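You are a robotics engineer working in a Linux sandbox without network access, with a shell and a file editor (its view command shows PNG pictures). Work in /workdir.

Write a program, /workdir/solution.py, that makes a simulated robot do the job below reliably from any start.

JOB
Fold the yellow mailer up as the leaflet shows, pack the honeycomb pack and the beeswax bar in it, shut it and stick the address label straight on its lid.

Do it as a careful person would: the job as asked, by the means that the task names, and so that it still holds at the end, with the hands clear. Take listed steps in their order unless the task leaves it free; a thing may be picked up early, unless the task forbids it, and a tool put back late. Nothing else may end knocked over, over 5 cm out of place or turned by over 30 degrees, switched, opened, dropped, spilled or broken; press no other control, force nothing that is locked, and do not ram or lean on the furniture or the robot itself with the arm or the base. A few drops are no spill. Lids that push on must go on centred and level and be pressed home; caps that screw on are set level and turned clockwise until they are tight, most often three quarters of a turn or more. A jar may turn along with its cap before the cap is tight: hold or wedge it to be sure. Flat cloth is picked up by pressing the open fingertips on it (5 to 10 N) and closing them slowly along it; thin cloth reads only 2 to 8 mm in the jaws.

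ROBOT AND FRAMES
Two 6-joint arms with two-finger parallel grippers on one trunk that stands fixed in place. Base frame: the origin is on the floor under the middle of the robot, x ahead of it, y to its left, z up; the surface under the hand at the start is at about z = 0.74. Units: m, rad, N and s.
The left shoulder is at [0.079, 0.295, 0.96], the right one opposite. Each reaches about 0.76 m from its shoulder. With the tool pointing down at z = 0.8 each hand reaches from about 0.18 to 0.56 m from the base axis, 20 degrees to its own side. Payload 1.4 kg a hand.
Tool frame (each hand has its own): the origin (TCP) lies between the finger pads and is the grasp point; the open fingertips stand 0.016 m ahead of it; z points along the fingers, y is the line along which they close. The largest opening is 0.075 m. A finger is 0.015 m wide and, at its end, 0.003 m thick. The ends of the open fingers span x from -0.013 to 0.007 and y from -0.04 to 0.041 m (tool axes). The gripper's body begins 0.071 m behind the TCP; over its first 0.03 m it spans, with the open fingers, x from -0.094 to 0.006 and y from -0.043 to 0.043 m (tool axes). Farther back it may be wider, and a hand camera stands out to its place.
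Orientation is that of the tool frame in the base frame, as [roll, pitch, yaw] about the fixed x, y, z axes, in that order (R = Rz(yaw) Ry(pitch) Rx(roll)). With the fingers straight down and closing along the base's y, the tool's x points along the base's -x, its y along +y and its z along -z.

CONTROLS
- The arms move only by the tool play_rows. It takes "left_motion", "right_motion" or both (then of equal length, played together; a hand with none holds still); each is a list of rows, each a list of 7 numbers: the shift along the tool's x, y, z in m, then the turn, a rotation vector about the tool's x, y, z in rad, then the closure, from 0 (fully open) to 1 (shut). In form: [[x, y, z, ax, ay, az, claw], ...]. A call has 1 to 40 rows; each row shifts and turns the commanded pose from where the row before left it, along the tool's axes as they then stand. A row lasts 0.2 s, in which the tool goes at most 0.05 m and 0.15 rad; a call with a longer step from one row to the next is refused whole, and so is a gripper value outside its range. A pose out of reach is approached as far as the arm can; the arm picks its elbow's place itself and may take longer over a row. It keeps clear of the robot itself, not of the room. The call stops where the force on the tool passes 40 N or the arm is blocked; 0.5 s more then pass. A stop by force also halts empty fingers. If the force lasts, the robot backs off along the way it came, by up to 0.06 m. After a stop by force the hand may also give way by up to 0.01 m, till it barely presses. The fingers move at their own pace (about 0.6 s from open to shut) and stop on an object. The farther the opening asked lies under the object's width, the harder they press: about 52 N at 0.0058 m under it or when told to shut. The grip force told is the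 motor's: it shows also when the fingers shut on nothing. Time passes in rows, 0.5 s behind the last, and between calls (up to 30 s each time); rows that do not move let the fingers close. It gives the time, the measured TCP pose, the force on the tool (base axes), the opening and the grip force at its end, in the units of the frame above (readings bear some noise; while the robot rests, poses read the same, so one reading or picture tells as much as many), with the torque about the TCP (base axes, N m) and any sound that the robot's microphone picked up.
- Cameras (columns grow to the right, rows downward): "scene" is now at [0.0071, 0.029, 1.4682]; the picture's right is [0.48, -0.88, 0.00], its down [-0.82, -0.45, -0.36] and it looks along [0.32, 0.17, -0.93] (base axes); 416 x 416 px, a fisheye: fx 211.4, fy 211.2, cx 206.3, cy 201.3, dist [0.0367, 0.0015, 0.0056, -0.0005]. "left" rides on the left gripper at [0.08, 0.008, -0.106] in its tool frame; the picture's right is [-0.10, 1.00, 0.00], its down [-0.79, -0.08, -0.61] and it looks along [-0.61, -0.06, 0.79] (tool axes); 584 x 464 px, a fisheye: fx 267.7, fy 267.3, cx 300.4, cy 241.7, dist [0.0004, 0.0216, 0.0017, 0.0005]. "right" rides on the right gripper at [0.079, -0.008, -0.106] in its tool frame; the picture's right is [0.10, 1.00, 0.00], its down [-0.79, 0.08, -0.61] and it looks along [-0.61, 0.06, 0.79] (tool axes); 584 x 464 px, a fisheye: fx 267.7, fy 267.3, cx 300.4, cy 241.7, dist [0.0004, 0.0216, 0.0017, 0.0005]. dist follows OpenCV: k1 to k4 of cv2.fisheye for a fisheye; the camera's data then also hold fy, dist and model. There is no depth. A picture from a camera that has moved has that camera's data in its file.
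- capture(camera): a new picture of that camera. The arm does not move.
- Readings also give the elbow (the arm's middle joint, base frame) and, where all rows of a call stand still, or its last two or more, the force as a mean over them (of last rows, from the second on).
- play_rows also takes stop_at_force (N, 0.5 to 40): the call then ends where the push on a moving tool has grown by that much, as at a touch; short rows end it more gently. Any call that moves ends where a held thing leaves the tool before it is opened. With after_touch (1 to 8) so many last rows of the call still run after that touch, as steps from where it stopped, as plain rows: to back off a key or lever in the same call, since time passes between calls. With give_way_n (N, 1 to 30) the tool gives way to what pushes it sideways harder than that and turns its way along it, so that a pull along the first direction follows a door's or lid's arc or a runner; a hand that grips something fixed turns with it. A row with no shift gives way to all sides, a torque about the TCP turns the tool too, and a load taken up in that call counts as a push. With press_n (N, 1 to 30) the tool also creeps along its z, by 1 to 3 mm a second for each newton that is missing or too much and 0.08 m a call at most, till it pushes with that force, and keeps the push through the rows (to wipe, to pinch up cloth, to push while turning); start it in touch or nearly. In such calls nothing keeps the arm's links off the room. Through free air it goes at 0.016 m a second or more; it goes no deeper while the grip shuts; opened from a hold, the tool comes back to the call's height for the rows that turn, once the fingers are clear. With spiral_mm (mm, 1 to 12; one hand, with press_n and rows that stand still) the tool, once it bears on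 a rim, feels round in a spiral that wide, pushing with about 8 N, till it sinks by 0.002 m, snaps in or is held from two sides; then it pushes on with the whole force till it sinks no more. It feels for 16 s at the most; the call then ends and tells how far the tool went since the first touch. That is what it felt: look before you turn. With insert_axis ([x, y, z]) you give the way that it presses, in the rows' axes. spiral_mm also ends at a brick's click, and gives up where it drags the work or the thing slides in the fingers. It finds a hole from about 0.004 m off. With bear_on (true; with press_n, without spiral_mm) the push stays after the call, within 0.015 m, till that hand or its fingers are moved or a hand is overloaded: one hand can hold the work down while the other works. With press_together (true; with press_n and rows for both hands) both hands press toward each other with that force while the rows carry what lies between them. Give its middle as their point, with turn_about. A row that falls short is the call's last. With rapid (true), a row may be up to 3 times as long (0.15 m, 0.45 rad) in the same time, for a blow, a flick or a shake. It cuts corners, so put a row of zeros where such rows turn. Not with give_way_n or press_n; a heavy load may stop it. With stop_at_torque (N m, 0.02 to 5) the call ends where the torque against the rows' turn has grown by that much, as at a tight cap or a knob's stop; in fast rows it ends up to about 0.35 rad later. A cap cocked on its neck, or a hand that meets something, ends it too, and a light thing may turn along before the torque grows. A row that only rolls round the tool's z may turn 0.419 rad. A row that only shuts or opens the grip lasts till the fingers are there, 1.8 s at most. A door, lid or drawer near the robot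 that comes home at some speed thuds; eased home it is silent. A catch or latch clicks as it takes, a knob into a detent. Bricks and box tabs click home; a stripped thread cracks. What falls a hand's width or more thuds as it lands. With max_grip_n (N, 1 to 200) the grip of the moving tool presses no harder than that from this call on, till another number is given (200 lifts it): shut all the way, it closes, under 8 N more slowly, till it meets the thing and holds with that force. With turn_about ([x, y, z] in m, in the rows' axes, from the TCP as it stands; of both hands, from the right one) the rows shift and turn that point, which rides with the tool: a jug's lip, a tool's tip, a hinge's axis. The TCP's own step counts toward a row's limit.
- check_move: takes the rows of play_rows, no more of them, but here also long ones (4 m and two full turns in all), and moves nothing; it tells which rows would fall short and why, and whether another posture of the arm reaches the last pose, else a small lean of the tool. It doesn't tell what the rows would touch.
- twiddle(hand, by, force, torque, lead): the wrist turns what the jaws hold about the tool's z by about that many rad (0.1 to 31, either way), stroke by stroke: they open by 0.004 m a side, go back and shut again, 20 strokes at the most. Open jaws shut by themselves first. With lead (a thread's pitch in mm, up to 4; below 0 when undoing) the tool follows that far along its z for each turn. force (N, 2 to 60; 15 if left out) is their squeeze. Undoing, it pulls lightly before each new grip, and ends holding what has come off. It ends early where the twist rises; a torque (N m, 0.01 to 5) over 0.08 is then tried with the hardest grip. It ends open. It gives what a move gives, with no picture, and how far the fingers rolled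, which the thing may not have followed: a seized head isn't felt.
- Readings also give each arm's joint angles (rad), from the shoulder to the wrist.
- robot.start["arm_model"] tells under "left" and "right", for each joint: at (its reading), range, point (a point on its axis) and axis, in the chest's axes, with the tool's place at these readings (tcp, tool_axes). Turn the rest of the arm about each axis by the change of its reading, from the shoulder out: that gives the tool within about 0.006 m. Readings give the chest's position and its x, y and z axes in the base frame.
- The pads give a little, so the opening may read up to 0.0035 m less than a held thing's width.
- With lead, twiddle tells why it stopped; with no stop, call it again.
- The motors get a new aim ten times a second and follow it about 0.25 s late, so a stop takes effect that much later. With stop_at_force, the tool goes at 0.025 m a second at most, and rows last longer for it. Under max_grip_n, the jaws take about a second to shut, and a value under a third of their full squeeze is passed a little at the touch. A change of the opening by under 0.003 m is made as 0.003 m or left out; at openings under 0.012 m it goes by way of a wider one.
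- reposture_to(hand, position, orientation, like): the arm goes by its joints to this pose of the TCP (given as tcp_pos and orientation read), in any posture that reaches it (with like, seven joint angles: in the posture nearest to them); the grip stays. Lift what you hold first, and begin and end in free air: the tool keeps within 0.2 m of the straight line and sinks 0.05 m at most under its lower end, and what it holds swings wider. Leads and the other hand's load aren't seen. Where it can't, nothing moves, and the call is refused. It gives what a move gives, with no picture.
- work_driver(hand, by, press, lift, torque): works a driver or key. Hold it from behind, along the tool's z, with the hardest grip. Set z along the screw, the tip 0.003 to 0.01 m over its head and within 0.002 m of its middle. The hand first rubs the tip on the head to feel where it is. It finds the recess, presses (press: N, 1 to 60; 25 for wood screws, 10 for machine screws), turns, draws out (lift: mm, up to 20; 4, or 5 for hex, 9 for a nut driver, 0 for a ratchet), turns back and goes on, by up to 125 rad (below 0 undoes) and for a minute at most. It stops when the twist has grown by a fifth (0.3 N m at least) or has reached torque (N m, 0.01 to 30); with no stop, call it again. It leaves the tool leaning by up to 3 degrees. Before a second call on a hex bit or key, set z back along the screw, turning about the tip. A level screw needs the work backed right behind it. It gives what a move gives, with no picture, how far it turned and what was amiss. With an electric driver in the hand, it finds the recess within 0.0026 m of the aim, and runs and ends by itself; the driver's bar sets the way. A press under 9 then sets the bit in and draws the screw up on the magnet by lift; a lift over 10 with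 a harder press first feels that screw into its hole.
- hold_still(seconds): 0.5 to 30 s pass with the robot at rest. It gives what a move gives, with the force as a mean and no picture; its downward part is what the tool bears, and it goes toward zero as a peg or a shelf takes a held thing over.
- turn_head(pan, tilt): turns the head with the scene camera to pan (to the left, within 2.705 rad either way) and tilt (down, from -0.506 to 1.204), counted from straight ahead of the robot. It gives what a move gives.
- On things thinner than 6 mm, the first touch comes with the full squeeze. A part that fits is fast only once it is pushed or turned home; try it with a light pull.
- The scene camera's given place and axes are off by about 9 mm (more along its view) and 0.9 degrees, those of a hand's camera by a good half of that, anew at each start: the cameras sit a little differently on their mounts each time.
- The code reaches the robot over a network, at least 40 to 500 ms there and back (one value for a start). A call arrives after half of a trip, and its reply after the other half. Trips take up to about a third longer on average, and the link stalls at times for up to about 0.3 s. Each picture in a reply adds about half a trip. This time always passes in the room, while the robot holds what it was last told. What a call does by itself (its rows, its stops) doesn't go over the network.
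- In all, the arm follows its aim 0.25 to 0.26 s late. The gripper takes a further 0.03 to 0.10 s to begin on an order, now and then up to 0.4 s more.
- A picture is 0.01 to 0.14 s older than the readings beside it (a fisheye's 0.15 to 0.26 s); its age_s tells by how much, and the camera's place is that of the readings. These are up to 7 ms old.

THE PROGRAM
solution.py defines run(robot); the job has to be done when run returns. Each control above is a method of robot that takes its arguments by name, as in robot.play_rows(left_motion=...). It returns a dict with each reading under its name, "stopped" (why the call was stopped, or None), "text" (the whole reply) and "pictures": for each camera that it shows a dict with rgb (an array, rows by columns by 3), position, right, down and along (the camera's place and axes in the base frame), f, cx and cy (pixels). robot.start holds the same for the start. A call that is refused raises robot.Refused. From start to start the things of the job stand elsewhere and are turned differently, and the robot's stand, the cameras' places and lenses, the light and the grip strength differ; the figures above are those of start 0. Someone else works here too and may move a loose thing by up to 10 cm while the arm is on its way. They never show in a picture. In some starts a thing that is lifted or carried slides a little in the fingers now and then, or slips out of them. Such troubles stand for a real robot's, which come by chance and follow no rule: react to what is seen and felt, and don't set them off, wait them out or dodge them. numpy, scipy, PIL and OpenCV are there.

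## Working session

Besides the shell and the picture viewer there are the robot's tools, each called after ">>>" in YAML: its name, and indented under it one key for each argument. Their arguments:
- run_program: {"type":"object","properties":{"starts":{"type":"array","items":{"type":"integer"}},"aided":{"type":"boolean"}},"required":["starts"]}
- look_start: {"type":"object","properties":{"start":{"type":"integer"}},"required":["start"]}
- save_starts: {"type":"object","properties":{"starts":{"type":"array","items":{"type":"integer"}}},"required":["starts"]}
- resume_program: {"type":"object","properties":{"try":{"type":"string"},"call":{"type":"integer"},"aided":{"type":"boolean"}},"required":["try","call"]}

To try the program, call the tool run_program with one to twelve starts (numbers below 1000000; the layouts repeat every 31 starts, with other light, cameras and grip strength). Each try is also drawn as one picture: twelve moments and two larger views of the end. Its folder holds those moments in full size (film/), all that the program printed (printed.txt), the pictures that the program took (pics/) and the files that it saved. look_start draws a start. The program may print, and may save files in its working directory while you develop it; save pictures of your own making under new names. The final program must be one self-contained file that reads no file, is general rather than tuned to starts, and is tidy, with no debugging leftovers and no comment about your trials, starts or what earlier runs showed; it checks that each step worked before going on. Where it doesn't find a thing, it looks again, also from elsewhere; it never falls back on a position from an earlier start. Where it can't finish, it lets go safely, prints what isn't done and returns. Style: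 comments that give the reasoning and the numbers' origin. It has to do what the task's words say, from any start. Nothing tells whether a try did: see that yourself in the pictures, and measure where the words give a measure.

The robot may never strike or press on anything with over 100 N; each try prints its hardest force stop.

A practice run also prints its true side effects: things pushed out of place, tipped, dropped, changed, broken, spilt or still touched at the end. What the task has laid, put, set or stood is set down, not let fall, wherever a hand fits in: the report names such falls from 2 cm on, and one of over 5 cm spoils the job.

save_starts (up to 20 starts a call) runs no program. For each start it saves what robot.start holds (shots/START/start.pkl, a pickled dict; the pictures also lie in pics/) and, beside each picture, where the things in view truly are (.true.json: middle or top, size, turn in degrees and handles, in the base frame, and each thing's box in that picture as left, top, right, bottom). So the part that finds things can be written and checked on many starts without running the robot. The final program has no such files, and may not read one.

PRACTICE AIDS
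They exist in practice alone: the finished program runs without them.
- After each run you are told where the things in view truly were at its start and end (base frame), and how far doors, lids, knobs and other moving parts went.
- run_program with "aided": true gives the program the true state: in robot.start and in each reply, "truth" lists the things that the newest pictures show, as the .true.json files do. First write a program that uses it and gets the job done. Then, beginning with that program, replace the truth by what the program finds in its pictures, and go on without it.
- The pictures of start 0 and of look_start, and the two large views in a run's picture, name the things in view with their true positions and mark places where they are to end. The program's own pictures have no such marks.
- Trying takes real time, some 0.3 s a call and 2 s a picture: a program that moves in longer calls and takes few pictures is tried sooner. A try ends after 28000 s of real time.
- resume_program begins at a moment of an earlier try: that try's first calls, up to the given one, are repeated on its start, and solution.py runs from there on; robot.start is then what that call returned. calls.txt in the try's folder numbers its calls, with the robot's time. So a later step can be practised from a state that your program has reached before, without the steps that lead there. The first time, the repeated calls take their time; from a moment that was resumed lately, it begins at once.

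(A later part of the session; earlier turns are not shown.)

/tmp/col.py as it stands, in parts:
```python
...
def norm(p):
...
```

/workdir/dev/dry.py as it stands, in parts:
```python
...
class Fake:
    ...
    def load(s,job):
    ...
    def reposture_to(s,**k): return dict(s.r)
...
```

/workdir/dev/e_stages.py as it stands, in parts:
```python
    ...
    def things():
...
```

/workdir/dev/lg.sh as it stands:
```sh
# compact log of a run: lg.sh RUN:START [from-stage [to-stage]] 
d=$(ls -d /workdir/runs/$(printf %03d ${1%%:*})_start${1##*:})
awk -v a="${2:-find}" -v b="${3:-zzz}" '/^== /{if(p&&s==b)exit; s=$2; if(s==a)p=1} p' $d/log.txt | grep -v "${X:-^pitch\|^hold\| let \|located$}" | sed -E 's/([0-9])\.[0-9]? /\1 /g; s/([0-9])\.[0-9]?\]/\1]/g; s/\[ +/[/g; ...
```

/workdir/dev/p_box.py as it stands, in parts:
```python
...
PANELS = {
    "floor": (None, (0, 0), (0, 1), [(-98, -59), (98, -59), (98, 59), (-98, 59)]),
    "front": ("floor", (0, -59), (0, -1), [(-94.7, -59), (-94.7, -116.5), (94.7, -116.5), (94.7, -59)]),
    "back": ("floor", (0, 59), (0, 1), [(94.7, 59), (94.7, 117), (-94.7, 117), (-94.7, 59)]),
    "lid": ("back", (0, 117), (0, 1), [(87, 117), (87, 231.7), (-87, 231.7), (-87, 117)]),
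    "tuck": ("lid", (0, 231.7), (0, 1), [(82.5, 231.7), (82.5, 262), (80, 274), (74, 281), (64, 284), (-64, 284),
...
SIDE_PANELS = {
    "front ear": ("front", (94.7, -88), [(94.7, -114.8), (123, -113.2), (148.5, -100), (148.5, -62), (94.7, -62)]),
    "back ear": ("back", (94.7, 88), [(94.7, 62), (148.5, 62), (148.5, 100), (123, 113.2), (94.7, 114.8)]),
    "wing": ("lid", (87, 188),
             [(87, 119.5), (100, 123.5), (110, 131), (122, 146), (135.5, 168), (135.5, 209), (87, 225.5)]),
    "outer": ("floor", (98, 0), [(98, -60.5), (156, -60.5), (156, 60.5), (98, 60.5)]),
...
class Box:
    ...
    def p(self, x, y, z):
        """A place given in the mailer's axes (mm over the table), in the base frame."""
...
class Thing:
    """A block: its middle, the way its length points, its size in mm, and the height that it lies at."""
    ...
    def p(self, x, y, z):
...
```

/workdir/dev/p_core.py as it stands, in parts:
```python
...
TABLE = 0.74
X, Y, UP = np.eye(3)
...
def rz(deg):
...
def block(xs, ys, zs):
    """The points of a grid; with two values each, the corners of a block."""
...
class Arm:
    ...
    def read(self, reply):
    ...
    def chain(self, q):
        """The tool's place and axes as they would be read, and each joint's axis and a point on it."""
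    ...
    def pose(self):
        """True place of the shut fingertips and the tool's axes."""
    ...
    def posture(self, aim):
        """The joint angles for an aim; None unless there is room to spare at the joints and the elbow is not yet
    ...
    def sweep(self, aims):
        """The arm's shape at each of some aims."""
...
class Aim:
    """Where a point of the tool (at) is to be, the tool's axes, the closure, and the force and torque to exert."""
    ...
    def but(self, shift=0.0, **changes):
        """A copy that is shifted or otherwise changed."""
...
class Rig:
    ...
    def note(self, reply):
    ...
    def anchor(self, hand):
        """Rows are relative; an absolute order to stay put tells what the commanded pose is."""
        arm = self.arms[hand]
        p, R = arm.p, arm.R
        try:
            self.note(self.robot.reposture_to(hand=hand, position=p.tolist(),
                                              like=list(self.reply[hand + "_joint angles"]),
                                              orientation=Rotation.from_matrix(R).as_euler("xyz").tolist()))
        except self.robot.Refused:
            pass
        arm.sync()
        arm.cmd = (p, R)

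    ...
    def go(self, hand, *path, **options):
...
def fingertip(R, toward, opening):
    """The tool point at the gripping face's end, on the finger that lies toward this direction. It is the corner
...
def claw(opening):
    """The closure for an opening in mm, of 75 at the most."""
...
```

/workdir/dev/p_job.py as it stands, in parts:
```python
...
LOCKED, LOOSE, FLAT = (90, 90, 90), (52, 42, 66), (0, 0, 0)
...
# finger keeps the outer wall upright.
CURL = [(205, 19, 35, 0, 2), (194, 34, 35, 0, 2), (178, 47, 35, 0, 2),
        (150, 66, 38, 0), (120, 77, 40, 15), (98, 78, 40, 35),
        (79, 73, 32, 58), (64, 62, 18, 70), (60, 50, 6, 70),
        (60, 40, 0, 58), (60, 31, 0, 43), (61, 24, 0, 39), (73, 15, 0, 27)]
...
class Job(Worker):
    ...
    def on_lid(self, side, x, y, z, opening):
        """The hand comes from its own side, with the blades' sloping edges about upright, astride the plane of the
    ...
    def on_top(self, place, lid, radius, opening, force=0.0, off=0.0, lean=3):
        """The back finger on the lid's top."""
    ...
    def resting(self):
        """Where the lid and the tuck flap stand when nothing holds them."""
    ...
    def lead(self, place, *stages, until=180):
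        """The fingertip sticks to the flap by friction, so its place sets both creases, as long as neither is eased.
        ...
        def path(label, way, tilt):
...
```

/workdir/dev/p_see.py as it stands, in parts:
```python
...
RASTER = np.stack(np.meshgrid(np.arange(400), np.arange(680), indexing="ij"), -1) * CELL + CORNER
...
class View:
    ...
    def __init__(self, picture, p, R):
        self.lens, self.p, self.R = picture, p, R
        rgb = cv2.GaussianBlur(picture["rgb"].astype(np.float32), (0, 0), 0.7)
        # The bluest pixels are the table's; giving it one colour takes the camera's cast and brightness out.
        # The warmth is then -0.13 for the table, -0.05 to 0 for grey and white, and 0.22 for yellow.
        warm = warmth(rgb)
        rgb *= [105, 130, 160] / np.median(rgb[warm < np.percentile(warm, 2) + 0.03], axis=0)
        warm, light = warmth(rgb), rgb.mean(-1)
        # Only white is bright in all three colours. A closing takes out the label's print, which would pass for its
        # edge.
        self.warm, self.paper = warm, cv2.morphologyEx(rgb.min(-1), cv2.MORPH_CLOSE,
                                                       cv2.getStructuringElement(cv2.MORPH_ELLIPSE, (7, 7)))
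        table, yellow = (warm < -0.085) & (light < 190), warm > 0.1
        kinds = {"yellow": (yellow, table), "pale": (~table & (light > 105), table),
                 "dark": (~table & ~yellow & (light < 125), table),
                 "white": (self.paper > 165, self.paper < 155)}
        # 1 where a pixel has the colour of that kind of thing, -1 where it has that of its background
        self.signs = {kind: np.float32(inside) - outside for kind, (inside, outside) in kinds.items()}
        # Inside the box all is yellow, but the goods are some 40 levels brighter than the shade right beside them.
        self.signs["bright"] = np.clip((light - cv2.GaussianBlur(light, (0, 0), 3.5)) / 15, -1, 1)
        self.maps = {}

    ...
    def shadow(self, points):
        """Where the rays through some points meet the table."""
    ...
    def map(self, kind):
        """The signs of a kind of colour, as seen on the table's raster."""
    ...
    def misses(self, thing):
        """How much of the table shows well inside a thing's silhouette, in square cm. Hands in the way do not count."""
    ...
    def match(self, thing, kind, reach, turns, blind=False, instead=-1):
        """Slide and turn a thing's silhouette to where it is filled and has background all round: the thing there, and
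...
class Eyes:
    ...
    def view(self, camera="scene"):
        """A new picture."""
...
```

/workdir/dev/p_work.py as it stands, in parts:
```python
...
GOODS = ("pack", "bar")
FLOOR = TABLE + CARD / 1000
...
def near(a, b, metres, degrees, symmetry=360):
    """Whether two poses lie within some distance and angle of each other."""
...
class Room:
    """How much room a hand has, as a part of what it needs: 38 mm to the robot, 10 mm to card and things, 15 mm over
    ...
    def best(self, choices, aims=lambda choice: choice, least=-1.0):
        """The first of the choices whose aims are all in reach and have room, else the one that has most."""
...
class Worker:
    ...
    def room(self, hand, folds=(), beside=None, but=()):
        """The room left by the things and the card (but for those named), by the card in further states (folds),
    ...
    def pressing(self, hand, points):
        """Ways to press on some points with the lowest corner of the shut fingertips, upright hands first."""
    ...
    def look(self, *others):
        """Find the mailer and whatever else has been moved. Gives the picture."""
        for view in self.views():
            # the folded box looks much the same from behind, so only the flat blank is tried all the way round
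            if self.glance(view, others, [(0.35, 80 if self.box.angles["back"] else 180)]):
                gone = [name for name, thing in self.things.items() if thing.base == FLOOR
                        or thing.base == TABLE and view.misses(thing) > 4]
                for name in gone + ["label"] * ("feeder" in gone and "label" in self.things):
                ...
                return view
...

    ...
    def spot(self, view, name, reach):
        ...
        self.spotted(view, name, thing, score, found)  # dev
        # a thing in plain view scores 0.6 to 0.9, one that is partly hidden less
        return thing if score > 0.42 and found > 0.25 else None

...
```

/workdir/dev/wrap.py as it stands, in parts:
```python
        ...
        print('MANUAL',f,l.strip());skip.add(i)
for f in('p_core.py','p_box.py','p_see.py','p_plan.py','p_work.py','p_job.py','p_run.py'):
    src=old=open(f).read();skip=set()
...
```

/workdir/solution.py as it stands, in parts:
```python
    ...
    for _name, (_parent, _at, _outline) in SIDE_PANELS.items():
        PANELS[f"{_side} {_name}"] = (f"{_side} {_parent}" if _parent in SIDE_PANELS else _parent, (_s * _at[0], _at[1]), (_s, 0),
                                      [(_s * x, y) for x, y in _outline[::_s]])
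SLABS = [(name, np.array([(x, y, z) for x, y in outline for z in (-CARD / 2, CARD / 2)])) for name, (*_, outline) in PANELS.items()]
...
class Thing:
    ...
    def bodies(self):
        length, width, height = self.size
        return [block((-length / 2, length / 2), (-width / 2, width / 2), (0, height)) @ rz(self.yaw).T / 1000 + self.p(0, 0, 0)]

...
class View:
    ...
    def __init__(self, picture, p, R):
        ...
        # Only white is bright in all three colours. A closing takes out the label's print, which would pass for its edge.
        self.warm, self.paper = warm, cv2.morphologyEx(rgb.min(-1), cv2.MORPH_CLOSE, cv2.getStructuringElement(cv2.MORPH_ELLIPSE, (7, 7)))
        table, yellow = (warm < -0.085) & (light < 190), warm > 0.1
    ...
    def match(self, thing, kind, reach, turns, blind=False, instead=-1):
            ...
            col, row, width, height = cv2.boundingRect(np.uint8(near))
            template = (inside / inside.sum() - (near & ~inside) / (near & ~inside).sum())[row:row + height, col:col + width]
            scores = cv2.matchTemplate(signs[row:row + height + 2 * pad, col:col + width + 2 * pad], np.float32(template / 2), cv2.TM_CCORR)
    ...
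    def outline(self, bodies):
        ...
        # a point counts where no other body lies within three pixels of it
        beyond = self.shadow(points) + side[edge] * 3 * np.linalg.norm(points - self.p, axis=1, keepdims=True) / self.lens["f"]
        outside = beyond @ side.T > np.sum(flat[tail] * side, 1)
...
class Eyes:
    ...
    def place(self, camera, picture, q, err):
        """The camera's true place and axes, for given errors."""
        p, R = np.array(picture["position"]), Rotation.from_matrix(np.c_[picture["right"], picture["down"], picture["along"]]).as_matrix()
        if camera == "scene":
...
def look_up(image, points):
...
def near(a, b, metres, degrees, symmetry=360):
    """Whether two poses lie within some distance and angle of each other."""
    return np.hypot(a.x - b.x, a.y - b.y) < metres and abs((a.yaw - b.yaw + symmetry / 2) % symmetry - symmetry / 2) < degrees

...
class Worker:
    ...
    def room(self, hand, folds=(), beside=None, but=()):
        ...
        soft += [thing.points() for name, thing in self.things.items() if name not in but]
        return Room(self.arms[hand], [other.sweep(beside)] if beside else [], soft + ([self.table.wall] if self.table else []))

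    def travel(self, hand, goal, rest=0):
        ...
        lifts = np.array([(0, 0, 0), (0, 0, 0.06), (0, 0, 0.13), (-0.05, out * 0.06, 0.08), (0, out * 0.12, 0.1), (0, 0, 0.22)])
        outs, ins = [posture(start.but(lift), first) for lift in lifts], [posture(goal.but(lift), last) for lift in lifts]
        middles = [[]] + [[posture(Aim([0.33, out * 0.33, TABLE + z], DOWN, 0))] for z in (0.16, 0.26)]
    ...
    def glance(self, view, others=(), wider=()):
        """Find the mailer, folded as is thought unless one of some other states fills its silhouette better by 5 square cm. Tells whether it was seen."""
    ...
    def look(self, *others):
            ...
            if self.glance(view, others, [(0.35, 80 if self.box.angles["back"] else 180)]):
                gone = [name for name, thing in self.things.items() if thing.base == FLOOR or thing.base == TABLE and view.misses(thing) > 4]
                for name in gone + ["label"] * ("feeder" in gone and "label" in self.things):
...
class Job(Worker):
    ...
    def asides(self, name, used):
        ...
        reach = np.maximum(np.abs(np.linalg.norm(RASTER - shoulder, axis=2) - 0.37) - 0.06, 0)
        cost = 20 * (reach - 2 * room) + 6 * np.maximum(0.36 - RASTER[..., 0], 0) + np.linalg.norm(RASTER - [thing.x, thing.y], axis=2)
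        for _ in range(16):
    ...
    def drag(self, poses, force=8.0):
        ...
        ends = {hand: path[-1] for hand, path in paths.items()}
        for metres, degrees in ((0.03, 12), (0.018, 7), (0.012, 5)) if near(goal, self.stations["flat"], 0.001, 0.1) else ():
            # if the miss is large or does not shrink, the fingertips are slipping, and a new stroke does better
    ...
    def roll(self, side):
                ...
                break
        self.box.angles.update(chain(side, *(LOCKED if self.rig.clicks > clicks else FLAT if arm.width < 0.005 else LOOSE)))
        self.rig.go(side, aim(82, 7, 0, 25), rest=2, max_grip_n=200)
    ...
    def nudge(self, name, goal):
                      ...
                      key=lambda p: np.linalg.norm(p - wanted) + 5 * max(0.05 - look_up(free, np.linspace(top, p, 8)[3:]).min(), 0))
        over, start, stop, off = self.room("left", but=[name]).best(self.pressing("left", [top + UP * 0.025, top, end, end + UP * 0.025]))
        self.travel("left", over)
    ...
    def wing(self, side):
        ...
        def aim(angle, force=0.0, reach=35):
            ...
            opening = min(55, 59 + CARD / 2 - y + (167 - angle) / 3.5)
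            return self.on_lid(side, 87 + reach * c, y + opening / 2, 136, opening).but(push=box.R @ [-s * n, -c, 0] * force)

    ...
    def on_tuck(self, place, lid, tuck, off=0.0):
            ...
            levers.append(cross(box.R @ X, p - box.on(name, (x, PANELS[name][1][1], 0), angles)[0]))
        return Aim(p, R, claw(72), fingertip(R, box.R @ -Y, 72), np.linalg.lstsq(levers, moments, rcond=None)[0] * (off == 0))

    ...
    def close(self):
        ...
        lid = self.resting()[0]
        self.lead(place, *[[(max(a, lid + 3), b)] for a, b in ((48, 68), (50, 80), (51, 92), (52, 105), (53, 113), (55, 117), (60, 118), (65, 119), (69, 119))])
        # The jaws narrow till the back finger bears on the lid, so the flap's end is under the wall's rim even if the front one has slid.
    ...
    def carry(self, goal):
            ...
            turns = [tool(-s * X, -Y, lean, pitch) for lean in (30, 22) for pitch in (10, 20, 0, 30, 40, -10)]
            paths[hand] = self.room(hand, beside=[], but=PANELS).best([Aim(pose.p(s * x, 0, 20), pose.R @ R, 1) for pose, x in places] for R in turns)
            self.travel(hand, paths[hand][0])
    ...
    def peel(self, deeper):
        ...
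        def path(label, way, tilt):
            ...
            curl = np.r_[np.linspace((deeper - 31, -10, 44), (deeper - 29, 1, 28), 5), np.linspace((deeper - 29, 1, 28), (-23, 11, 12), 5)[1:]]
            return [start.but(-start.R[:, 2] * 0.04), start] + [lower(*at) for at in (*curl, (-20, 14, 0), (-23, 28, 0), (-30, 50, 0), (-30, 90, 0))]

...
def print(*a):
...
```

```bash
cd /workdir/dev; grep -H "spot scene bar" ../runs/06[0-8]*/log.txt | grep -v "found-1" | sed -E 's/.*runs\///; s/\/log.txt: *spot scene//' | sort -t' ' -k4,4 | awk '{print}' | sort -k4,4 | head -14; grep -H "spot left pack\|spot scene pack" ../runs/06[0-8]*/log.txt | grep -v "found-1" | sed -E 's/.*runs\///; s/\/log.txt: *spot//' | sort -k5,5 | head -8; grep -H "spot scene" ../runs/06[5-8]*/log.txt | grep "found-1" | sed -E 's/.*score([0-9.-]+).*err\((.*),(.*),(.*)\)/\1 \2 \3/' | awk '{e=sqrt($2*$2+$3*$3); k=(e<15?"in":"out"); printf "%s %.2f\n",k,$1}' | sort | uniq -c | tr '\n' ';'
```

```text
066_start11 bar (736,87,-1) score0.39 found0.00 err(336.4,-13.9,1.9)
066_start11 bar (736,87,180) score0.40 found0.00 err(336.5,-14.3,2.2)
066_start11 bar (736,84,2) score0.42 found0.00 err(336.5,-16.8,4.2)
066_start11 bar (736,85,3) score0.43 found0.00 err(336.4,-16.4,5.9)
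066_start11 bar (738,87,-1) score0.44 found0.00 err(338.9,-13.9,1.9)
066_start11 bar (738,87,2) score0.44 found0.00 err(339.0,-14.3,4.2)
066_start11 bar (738,87,-1) score0.45 found0.00 err(338.9,-13.9,1.9)
066_start11 bar (738,87,180) score0.45 found0.00 err(339.0,-14.3,2.2)
060_start2 bar (659,223,65) score0.55 found1.00 err(-1.8,-1.7,3.9)
061_start16 bar (584,348,99) score0.55 found1.00 err(-1.0,0.5,-2.0)
062_start2 bar (660,224,64) score0.55 found1.00 err(-1.6,-1.5,2.0)
066_start2 bar (659,224,65) score0.55 found1.00 err(-1.9,-1.8,3.8)
067_start16 bar (484,343,281) score0.55 found1.00 err(0.2,-1.4,-1.8)
067_start32 bar (224,321,4) score0.55 found0.75 err(1.3,-3.9,-1.1)
067_start66 left pack (413,438,104) score0.43 found0.34 err(-3.5,-14.8,88.6)
065_start101 scene pack (557,397,115) score0.55 found0.40 err(-6.2,-4.2,-70.2)
065_start101 scene pack (566,406,185) score0.61 found0.83 err(3.4,5.1,-0.7)
060_start8 scene pack (565,404,8) score0.62 found0.83 err(3.9,2.3,2.0)
064_start101 scene pack (565,407,6) score0.62 found0.84 err(2.7,5.1,0.8)
060_start8 left pack (568,402,6) score0.63 found0.47 err(7.6,0.2,-0.1)
068_start132 left pack (571,400,5) score0.65 found0.48 err(7.5,0.5,-0.2)
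062_start30 left pack (342,254,-3) score0.66 found0.65 err(0.3,2.3,-0.5)
      1 in 0.33;      1 in 0.34;      1 in 0.35;      4 in 0.36;      1 in 0.38;      1 in 0.39;      1 in 0.40;      2 in 0.50;      1 in 0.51;      2 in 0.52;      5 in 0.53;     13 in 0.54;     33 in 0.55;     44 in 0.56;     53 in 0.57;     54 in 0.58;     28 in 0.59;     17 in 0.60;     14 in 0.61;     11 in 0.62;      6 in 0.63;      2 out 0.19;      2 out 0.21;      3 out 0.22;     12 out 0.23;      2 out 0.24;      1 out 0.25;      6 out 0.26;      5 out 0.27;      1 out 0.28;      2 out 0.29;
```

```bash
cd /workdir/dev; W=170 ./lg.sh 66:11 pack pack | tail -32; ls ../runs | grep "^067"
```

```text
 look (419,61,-90) err(1.4,2.7,-0.1) found0.86 moved(-1,-3,0) Rt90/81 Ri90/98
 spot scene pack (419,32,-1) score0.56 found-1.00 err(1.9,-0.9,0.9)
 spot scene bar (454,27,-91) score0.27 found-1.00 err(68.5,-196.6,89.9)
 spot scene bar (394,225,1) score0.63 found0.86 err(9.0,1.0,1.6)
grip (40, -1)
 spot left bar (412,218,-1) score0.61 found0.38 err(27.2,-6.2,-0.8)
297 taken l:[-157 -11 7] lag[-0 -0 0] F[-0 -0 0] w19 g21 M(2,-2,1)
298 carrying l:[-157 -11 21] lag[-0 -1 -0] F[0 3 -3] w19 g21 M(2,-2,1)
299 carrying l:[-39 1 84] lag[0 -2 3] F[-2 -3 -0] w19 g21 M(2,-2,1)
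301 down l:[-40 2 11] lag[-0 -1 1] F[-0 0 3] w19 g23 M(2,-3,1)
 MOVED bar [0.4003, 0.102, 0.774] -1 -> [0.3993, 0.101, 0.758] -2 93
 look (418,58,-90) err(1.4,3.2,0.2) found0.86 moved(2,-4,1) Rt90/81 Ri90/98
 spot scene pack (421,29,-4) score0.56 found-1.00 err(3.9,-0.9,-3.8)
 spot scene bar (408,97,1) score0.36 found-1.00 err(9.0,-4.3,3.2)
 spot scene bar (738,87,-1) score0.44 found0.00 err(338.9,-13.9,1.9)
 spot scene bar (408,97,1) score0.36 found-1.00 err(9.0,-4.3,3.2)
 spot scene bar (738,87,-1) score0.45 found0.00 err(338.9,-13.9,1.9)
 spot scene bar (408,99,6) score0.36 found-1.00 err(9.0,-1.8,8.2)
 spot scene bar (736,87,-1) score0.39 found0.00 err(336.4,-13.9,1.9)
 spot scene bar (408,97,1) score0.34 found-1.00 err(9.0,-4.3,3.2)
 spot scene bar (736,85,3) score0.43 found0.00 err(336.4,-16.4,5.9)
 spot scene bar (411,97,6) score0.40 found-1.00 err(11.5,-4.3,8.2)
 spot scene bar (408,97,1) score0.36 found-1.00 err(9.0,-4.3,3.2)
 spot scene bar (738,87,180) score0.45 found0.00 err(339.0,-14.3,2.2)
 spot scene bar (408,97,1) score0.35 found-1.00 err(9.0,-4.3,3.2)
 spot scene bar (738,87,2) score0.44 found0.00 err(339.0,-14.3,4.2)
 spot scene bar (408,97,6) score0.38 found-1.00 err(9.0,-4.3,8.2)
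 spot scene bar (736,87,180) score0.40 found0.00 err(336.5,-14.3,2.2)
 spot scene bar (408,97,1) score0.33 found-1.00 err(9.0,-4.3,3.2)
 spot scene bar (736,84,2) score0.42 found0.00 err(336.5,-16.8,4.2)
 spot scene bar (408,97,-4) score0.39 found-1.00 err(9.0,-4.3,-1.8)
322 done M(-1,-3,-0)
067_start11
067_start118
067_start16
067_start23
067_start32
067_start42
067_start63
067_start66
067_start71
067_start84
067_start92
067_start95
```

```bash
cd /workdir/dev; cat > /tmp/ed2.py <<'E'
import re
def subw(f,a,b):
    """replace, ignoring how the old text is wrapped"""
    s=open(f).read();pat=r'\s+'.join(map(re.escape,a.split()));m=re.findall(pat,s)
    if len(m)!=1: print('!!!',f,len(m),a[:70]); return
    open(f,'w').write(re.sub(pat,lambda _:b,s))
E
python3 - <<'E'
import sys; sys.path.insert(0,'/tmp')
from ed2 import subw as sub
f='p_core.py'
sub(f,'''self.note(self.robot.reposture_to(hand=hand, position=p.tolist(), like=list(self.reply[hand + "_joint angles"]), orientation=Rotation.from_matrix(R).as_euler("xyz").tolist()))''',
'''self.note(self.robot.reposture_to(hand=hand, position=p.tolist(),
                                              orientation=Rotation.from_matrix(R).as_euler("xyz").tolist(),
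                                              like=list(self.reply[hand + "_joint angles"])))''')
f='p_box.py'
sub(f,'''PANELS[f"{_side} {_name}"] = (f"{_side} {_parent}" if _parent in SIDE_PANELS else _parent, (_s * _at[0], _at[1]), (_s, 0), [(_s * x, y) for x, y in _outline[::_s]])''',
'''PANELS[f"{_side} {_name}"] = (f"{_side} {_parent}" if _parent in SIDE_PANELS else _parent,
                                      (_s * _at[0], _at[1]), (_s, 0), [(_s * x, y) for x, y in _outline[::_s]])''')
sub(f,'''return [block((-length / 2, length / 2), (-width / 2, width / 2), (0, height)) @ rz(self.yaw).T / 1000 + self.p(0, 0, 0)]''',
'''corners = block((-length / 2, length / 2), (-width / 2, width / 2), (0, height))
        return [corners @ rz(self.yaw).T / 1000 + self.p(0, 0, 0)]''')
f='p_see.py'
sub(f,'''self.warm, self.paper = warm, cv2.morphologyEx(rgb.min(-1), cv2.MORPH_CLOSE, cv2.getStructuringElement(cv2.MORPH_ELLIPSE, (7, 7)))''',
'''self.paper = cv2.morphologyEx(rgb.min(-1), cv2.MORPH_CLOSE, cv2.getStructuringElement(cv2.MORPH_ELLIPSE, (7, 7)))
        self.warm = warm''')
sub(f,'''kinds = {"yellow": (yellow, table), "pale": (~table & (light > 105), table), "dark": (~table & ~yellow & (light < 125), table), "white": (self.paper > 165, self.paper < 155)}''',
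'''kinds = {"yellow": (yellow, table),
                 "pale": (~table & (light > 105), table),
                 "dark": (~table & ~yellow & (light < 125), table),
                 "white": (self.paper > 165, self.paper < 155)}''')
sub(f,'''template = (inside / inside.sum() - (near & ~inside) / (near & ~inside).sum())[row:row + height, col:col + width]''',
'''ring = near & ~inside
            template = (inside / inside.sum() - ring / ring.sum())[row:row + height, col:col + width]''')
sub(f,'''beyond = self.shadow(points) + side[edge] * 3 * np.linalg.norm(points - self.p, axis=1, keepdims=True) / self.lens["f"]''',
'''pixel = np.linalg.norm(points - self.p, axis=1, keepdims=True) / self.lens["f"]
        beyond = self.shadow(points) + side[edge] * 3 * pixel''')
sub(f,'''p, R = np.array(picture["position"]), Rotation.from_matrix(np.c_[picture["right"], picture["down"], picture["along"]]).as_matrix()''',
'''p = np.array(picture["position"])
        R = Rotation.from_matrix(np.c_[picture["right"], picture["down"], picture["along"]]).as_matrix()''')
f='p_work.py'
sub(f,'''return np.hypot(a.x - b.x, a.y - b.y) < metres and abs((a.yaw - b.yaw + symmetry / 2) % symmetry - symmetry / 2) < degrees''',
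'''turn = (a.yaw - b.yaw + symmetry / 2) % symmetry - symmetry / 2
    return np.hypot(a.x - b.x, a.y - b.y) < metres and abs(turn) < degrees''')
sub(f,'''return Room(self.arms[hand], [other.sweep(beside)] if beside else [], soft + ([self.table.wall] if self.table else []))''',
'''soft += [self.table.wall] if self.table else []
        return Room(self.arms[hand], [other.sweep(beside)] if beside else [], soft)''')
sub(f,'''outs, ins = [posture(start.but(lift), first) for lift in lifts], [posture(goal.but(lift), last) for lift in lifts]''',
'''outs = [posture(start.but(lift), first) for lift in lifts]
        ins = [posture(goal.but(lift), last) for lift in lifts]''')
sub(f,'''gone = [name for name, thing in self.things.items() if thing.base == FLOOR or thing.base == TABLE and view.misses(thing) > 4]''',
'''gone = [name for name, thing in self.things.items()
                        if thing.base == FLOOR or thing.base == TABLE and view.misses(thing) > 4]''')
sub(f,'''flat = match(Thing(rough.x, rough.y, rough.yaw, (length, width, height), rough.base)) tipped = match(Thing(rough.x, rough.y, rough.yaw, (length, height, width), rough.base)) if name in GOODS else flat''',
'''lying = lambda *size: match(Thing(rough.x, rough.y, rough.yaw, size, rough.base))
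        flat = lying(length, width, height)
        tipped = lying(length, height, width) if name in GOODS else flat''')
sub(f,'''# a thing in plain view scores 0.6 to 0.9, one that is partly hidden less''','''# a thing in plain view scores 0.55 to 0.95, one that is partly hidden less''')
f='p_job.py'
sub(f,'''CURL = [(205, 19, 35, 0, 2), (194, 34, 35, 0, 2), (178, 47, 35, 0, 2), (150, 66, 38, 0), (120, 77, 40, 15), (98, 78, 40, 35), (79, 73, 32, 58), (64, 62, 18, 70), (60, 50, 6, 70), (60, 40, 0, 58), (60, 31, 0, 43), (61, 24, 0, 39), (73, 15, 0, 27)]''',
'''CURL = [(205, 19, 35, 0, 2), (194, 34, 35, 0, 2), (178, 47, 35, 0, 2),
        (150, 66, 38, 0), (120, 77, 40, 15), (98, 78, 40, 35), (79, 73, 32, 58),
        (64, 62, 18, 70), (60, 50, 6, 70), (60, 40, 0, 58), (60, 31, 0, 43), (61, 24, 0, 39), (73, 15, 0, 27)]''')
sub(f,'''cost = 20 * (reach - 2 * room) + 6 * np.maximum(0.36 - RASTER[..., 0], 0) + np.linalg.norm(RASTER - [thing.x, thing.y], axis=2)''',
'''way = np.linalg.norm(RASTER - [thing.x, thing.y], axis=2)
        cost = 20 * (reach - 2 * room) + 6 * np.maximum(0.36 - RASTER[..., 0], 0) + way''')
sub(f,'''for metres, degrees in ((0.03, 12), (0.018, 7), (0.012, 5)) if near(goal, self.stations["flat"], 0.001, 0.1) else ():''',
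'''last = near(goal, self.stations["flat"], 0.001, 0.1)
        for limits in ((0.03, 12), (0.018, 7), (0.012, 5)) if last else ():''')
sub(f,'''or not near(self.box, goal, metres, degrees): break''','''or not near(self.box, goal, *limits):
                break''')
sub(f,'''self.box.angles.update(chain(side, *(LOCKED if self.rig.clicks > clicks else FLAT if arm.width < 0.005 else LOOSE)))''',
'''state = LOCKED if self.rig.clicks > clicks else FLAT if arm.width < 0.005 else LOOSE
        self.box.angles.update(chain(side, *state))''')
sub(f,'''end = min((top + rz(turn) @ X * far for turn in range(0, 360, 15) for far in (0.05, 0.08, 0.11)), key=lambda p: np.linalg.norm(p - wanted) + 5 * max(0.05 - look_up(free, np.linspace(top, p, 8)[3:]).min(), 0))''',
'''cramped = lambda p: max(0.05 - look_up(free, np.linspace(top, p, 8)[3:]).min(), 0)
            end = min((top + rz(turn) @ X * far for turn in range(0, 360, 15) for far in (0.05, 0.08, 0.11)),
                      key=lambda p: np.linalg.norm(p - wanted) + 5 * cramped(p))''')
sub(f,'''over, start, stop, off = self.room("left", but=[name]).best(self.pressing("left", [top + UP * 0.025, top, end, end + UP * 0.025]))''',
'''paths = self.pressing("left", [top + UP * 0.025, top, end, end + UP * 0.025])
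        over, start, stop, off = self.room("left", but=[name]).best(paths)''')
sub(f,'''return self.on_lid(side, 87 + reach * c, y + opening / 2, 136, opening).but(push=box.R @ [-s * n, -c, 0] * force)''',
'''push = box.R @ [-s * n, -c, 0] * force
            return self.on_lid(side, 87 + reach * c, y + opening / 2, 136, opening).but(push=push)''')
sub(f,'''return Aim(p, R, claw(72), fingertip(R, box.R @ -Y, 72), np.linalg.lstsq(levers, moments, rcond=None)[0] * (off == 0))''',
'''push = np.linalg.lstsq(levers, moments, rcond=None)[0] * (off == 0)
        return Aim(p, R, claw(72), fingertip(R, box.R @ -Y, 72), push)''')
sub(f,'''places, marks = itertools.product((15, 5, -5, -15, -25), (15, 25)), ((*self.resting(), 14), (40, 110), (69, 119))''',
'''places = itertools.product((15, 5, -5, -15, -25), (15, 25))
        marks = (*self.resting(), 14), (40, 110), (69, 119)''')
sub(f,'''self.lead(place, *[[(max(a, lid + 3), b)] for a, b in ((48, 68), (50, 80), (51, 92), (52, 105), (53, 113), (55, 117), (60, 118), (65, 119), (69, 119))])''',
'''stages = (48, 68), (50, 80), (51, 92), (52, 105), (53, 113), (55, 117), (60, 118), (65, 119), (69, 119)
        self.lead(place, *[[(max(a, lid + 3), b)] for a, b in stages])''')
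sub(f,'''self.rig.go("left", *[self.on_top(place, lid, radius, opening, 4, 0, lean) for lid, radius, opening, lean in ((78, 55, 55, 10), (80, 55, 61, 7), (82, 55, 67, 4), (84, 57, 72, 3))], step=0.008, rest=1)''',
'''stages = (78, 55, 55, 10), (80, 55, 61, 7), (82, 55, 67, 4), (84, 57, 72, 3)
        self.rig.go("left", *[self.on_top(place, lid, radius, opening, 4, 0, lean)
                              for lid, radius, opening, lean in stages], step=0.008, rest=1)''')
sub(f,'''paths[hand] = self.room(hand, beside=[], but=PANELS).best([Aim(pose.p(s * x, 0, 20), pose.R @ R, 1) for pose, x in places] for R in turns)''',
'''room = self.room(hand, beside=[], but=PANELS)
            paths[hand] = room.best([Aim(pose.p(s * x, 0, 20), pose.R @ R, 1) for pose, x in places] for R in turns)''')
sub(f,'''return [start.but(-start.R[:, 2] * 0.04), start] + [lower(*at) for at in (*curl, (-20, 14, 0), (-23, 28, 0), (-30, 50, 0), (-30, 90, 0))]''',
'''off = (-20, 14, 0), (-23, 28, 0), (-30, 50, 0), (-30, 90, 0)
            return [start.but(-start.R[:, 2] * 0.04), start] + [lower(*at) for at in (*curl, *off)]''')
E
python3 wrap.py w; python3 final.py; python3 mk.py find label; python3 dry3.py 68:128 | head -1; python3 - <<'E'
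import pickle,numpy as np
a=pickle.load(open('/tmp/rec128.pkl','rb'))['rec'];b=pickle.load(open('/tmp/dry/rec.pkl','rb'))['rec']
print(len(a),len(b),max(np.abs(x['q'][h]-y['q'][h]).max() for x,y in zip(a,b) for h in('left','right')))
E
python3 final.py; grep -n "#" ../solution.py | grep -i "run\b\|start\b\|trial\|earlier\|tried\|dev" 
```

```text
        self.paper = cv2.morphologyEx(rgb.min(-1), cv2.MORPH_CLOSE,
                                      cv2.getStructuringElement(cv2.MORPH_ELLIPSE, (7, 7)))
            if not self.glance(self.eyes.view()) or near(self.box, goal, 0.004, 1.2) or not near(self.box, goal,
                                                                                                 *limits):
unused {'run': 2244, 'numpy': 10, '_': 2252}
undefined set()
self.* unset set()
2256 lines; over {110: 175, 120: 0, 130: 0, 140: 0, 150: 0}
time 946 calls 365
1612 1612 0.0
unused {'run': 2244, 'numpy': 10, '_': 2252}
undefined set()
self.* unset set()
2256 lines; over {110: 175, 120: 0, 130: 0, 140: 0, 150: 0}
490:# A raster over the table, on which pictures and shapes are compared: rows run along x, columns along y.
1118:            # the folded box looks much the same from behind, so only the flat blank is tried all the way round
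1409:            # to fall short is mended by going on, while to overshoot would start a swing to and fro.
```

```bash
cd /workdir/dev; python3 - <<'E'
import sys; sys.path.insert(0,'/tmp')
from ed2 import subw as sub
sub('p_see.py','''self.paper = cv2.morphologyEx(rgb.min(-1), cv2.MORPH_CLOSE, cv2.getStructuringElement(cv2.MORPH_ELLIPSE, (7, 7))) self.warm = warm''',
'''disc = cv2.getStructuringElement(cv2.MORPH_ELLIPSE, (7, 7))
        self.warm, self.paper = warm, cv2.morphologyEx(rgb.min(-1), cv2.MORPH_CLOSE, disc)''')
sub('p_job.py','''if not self.glance(self.eyes.view()) or near(self.box, goal, 0.004, 1.2) or not near(self.box, goal, *limits): break''',
'''seen = self.glance(self.eyes.view())
            if not seen or near(self.box, goal, 0.004, 1.2) or not near(self.box, goal, *limits):
                break''')
E
python3 wrap.py w; python3 final.py; mkdir -p old/69; cp p_*.py x_dev.py ../solution.py old/69/; grep -n "print(" ../solution.py
```

```text
unused {'run': 2243, 'numpy': 10, '_': 2251}
undefined set()
self.* unset set()
2255 lines; over {110: 174, 120: 0, 130: 0, 140: 0, 150: 0}
1312:        print("A side stands, but its tabs were not heard to click.")
1837:                print("Trying again:", upset)
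2231:                print("Trying again:", upset)
2251:            print(f"Stopped: {trouble}. Not done: {'; '.join(name for name, _ in steps[k:])}.")
2254:    print("The mailer is folded, packed, shut and labelled.")
```

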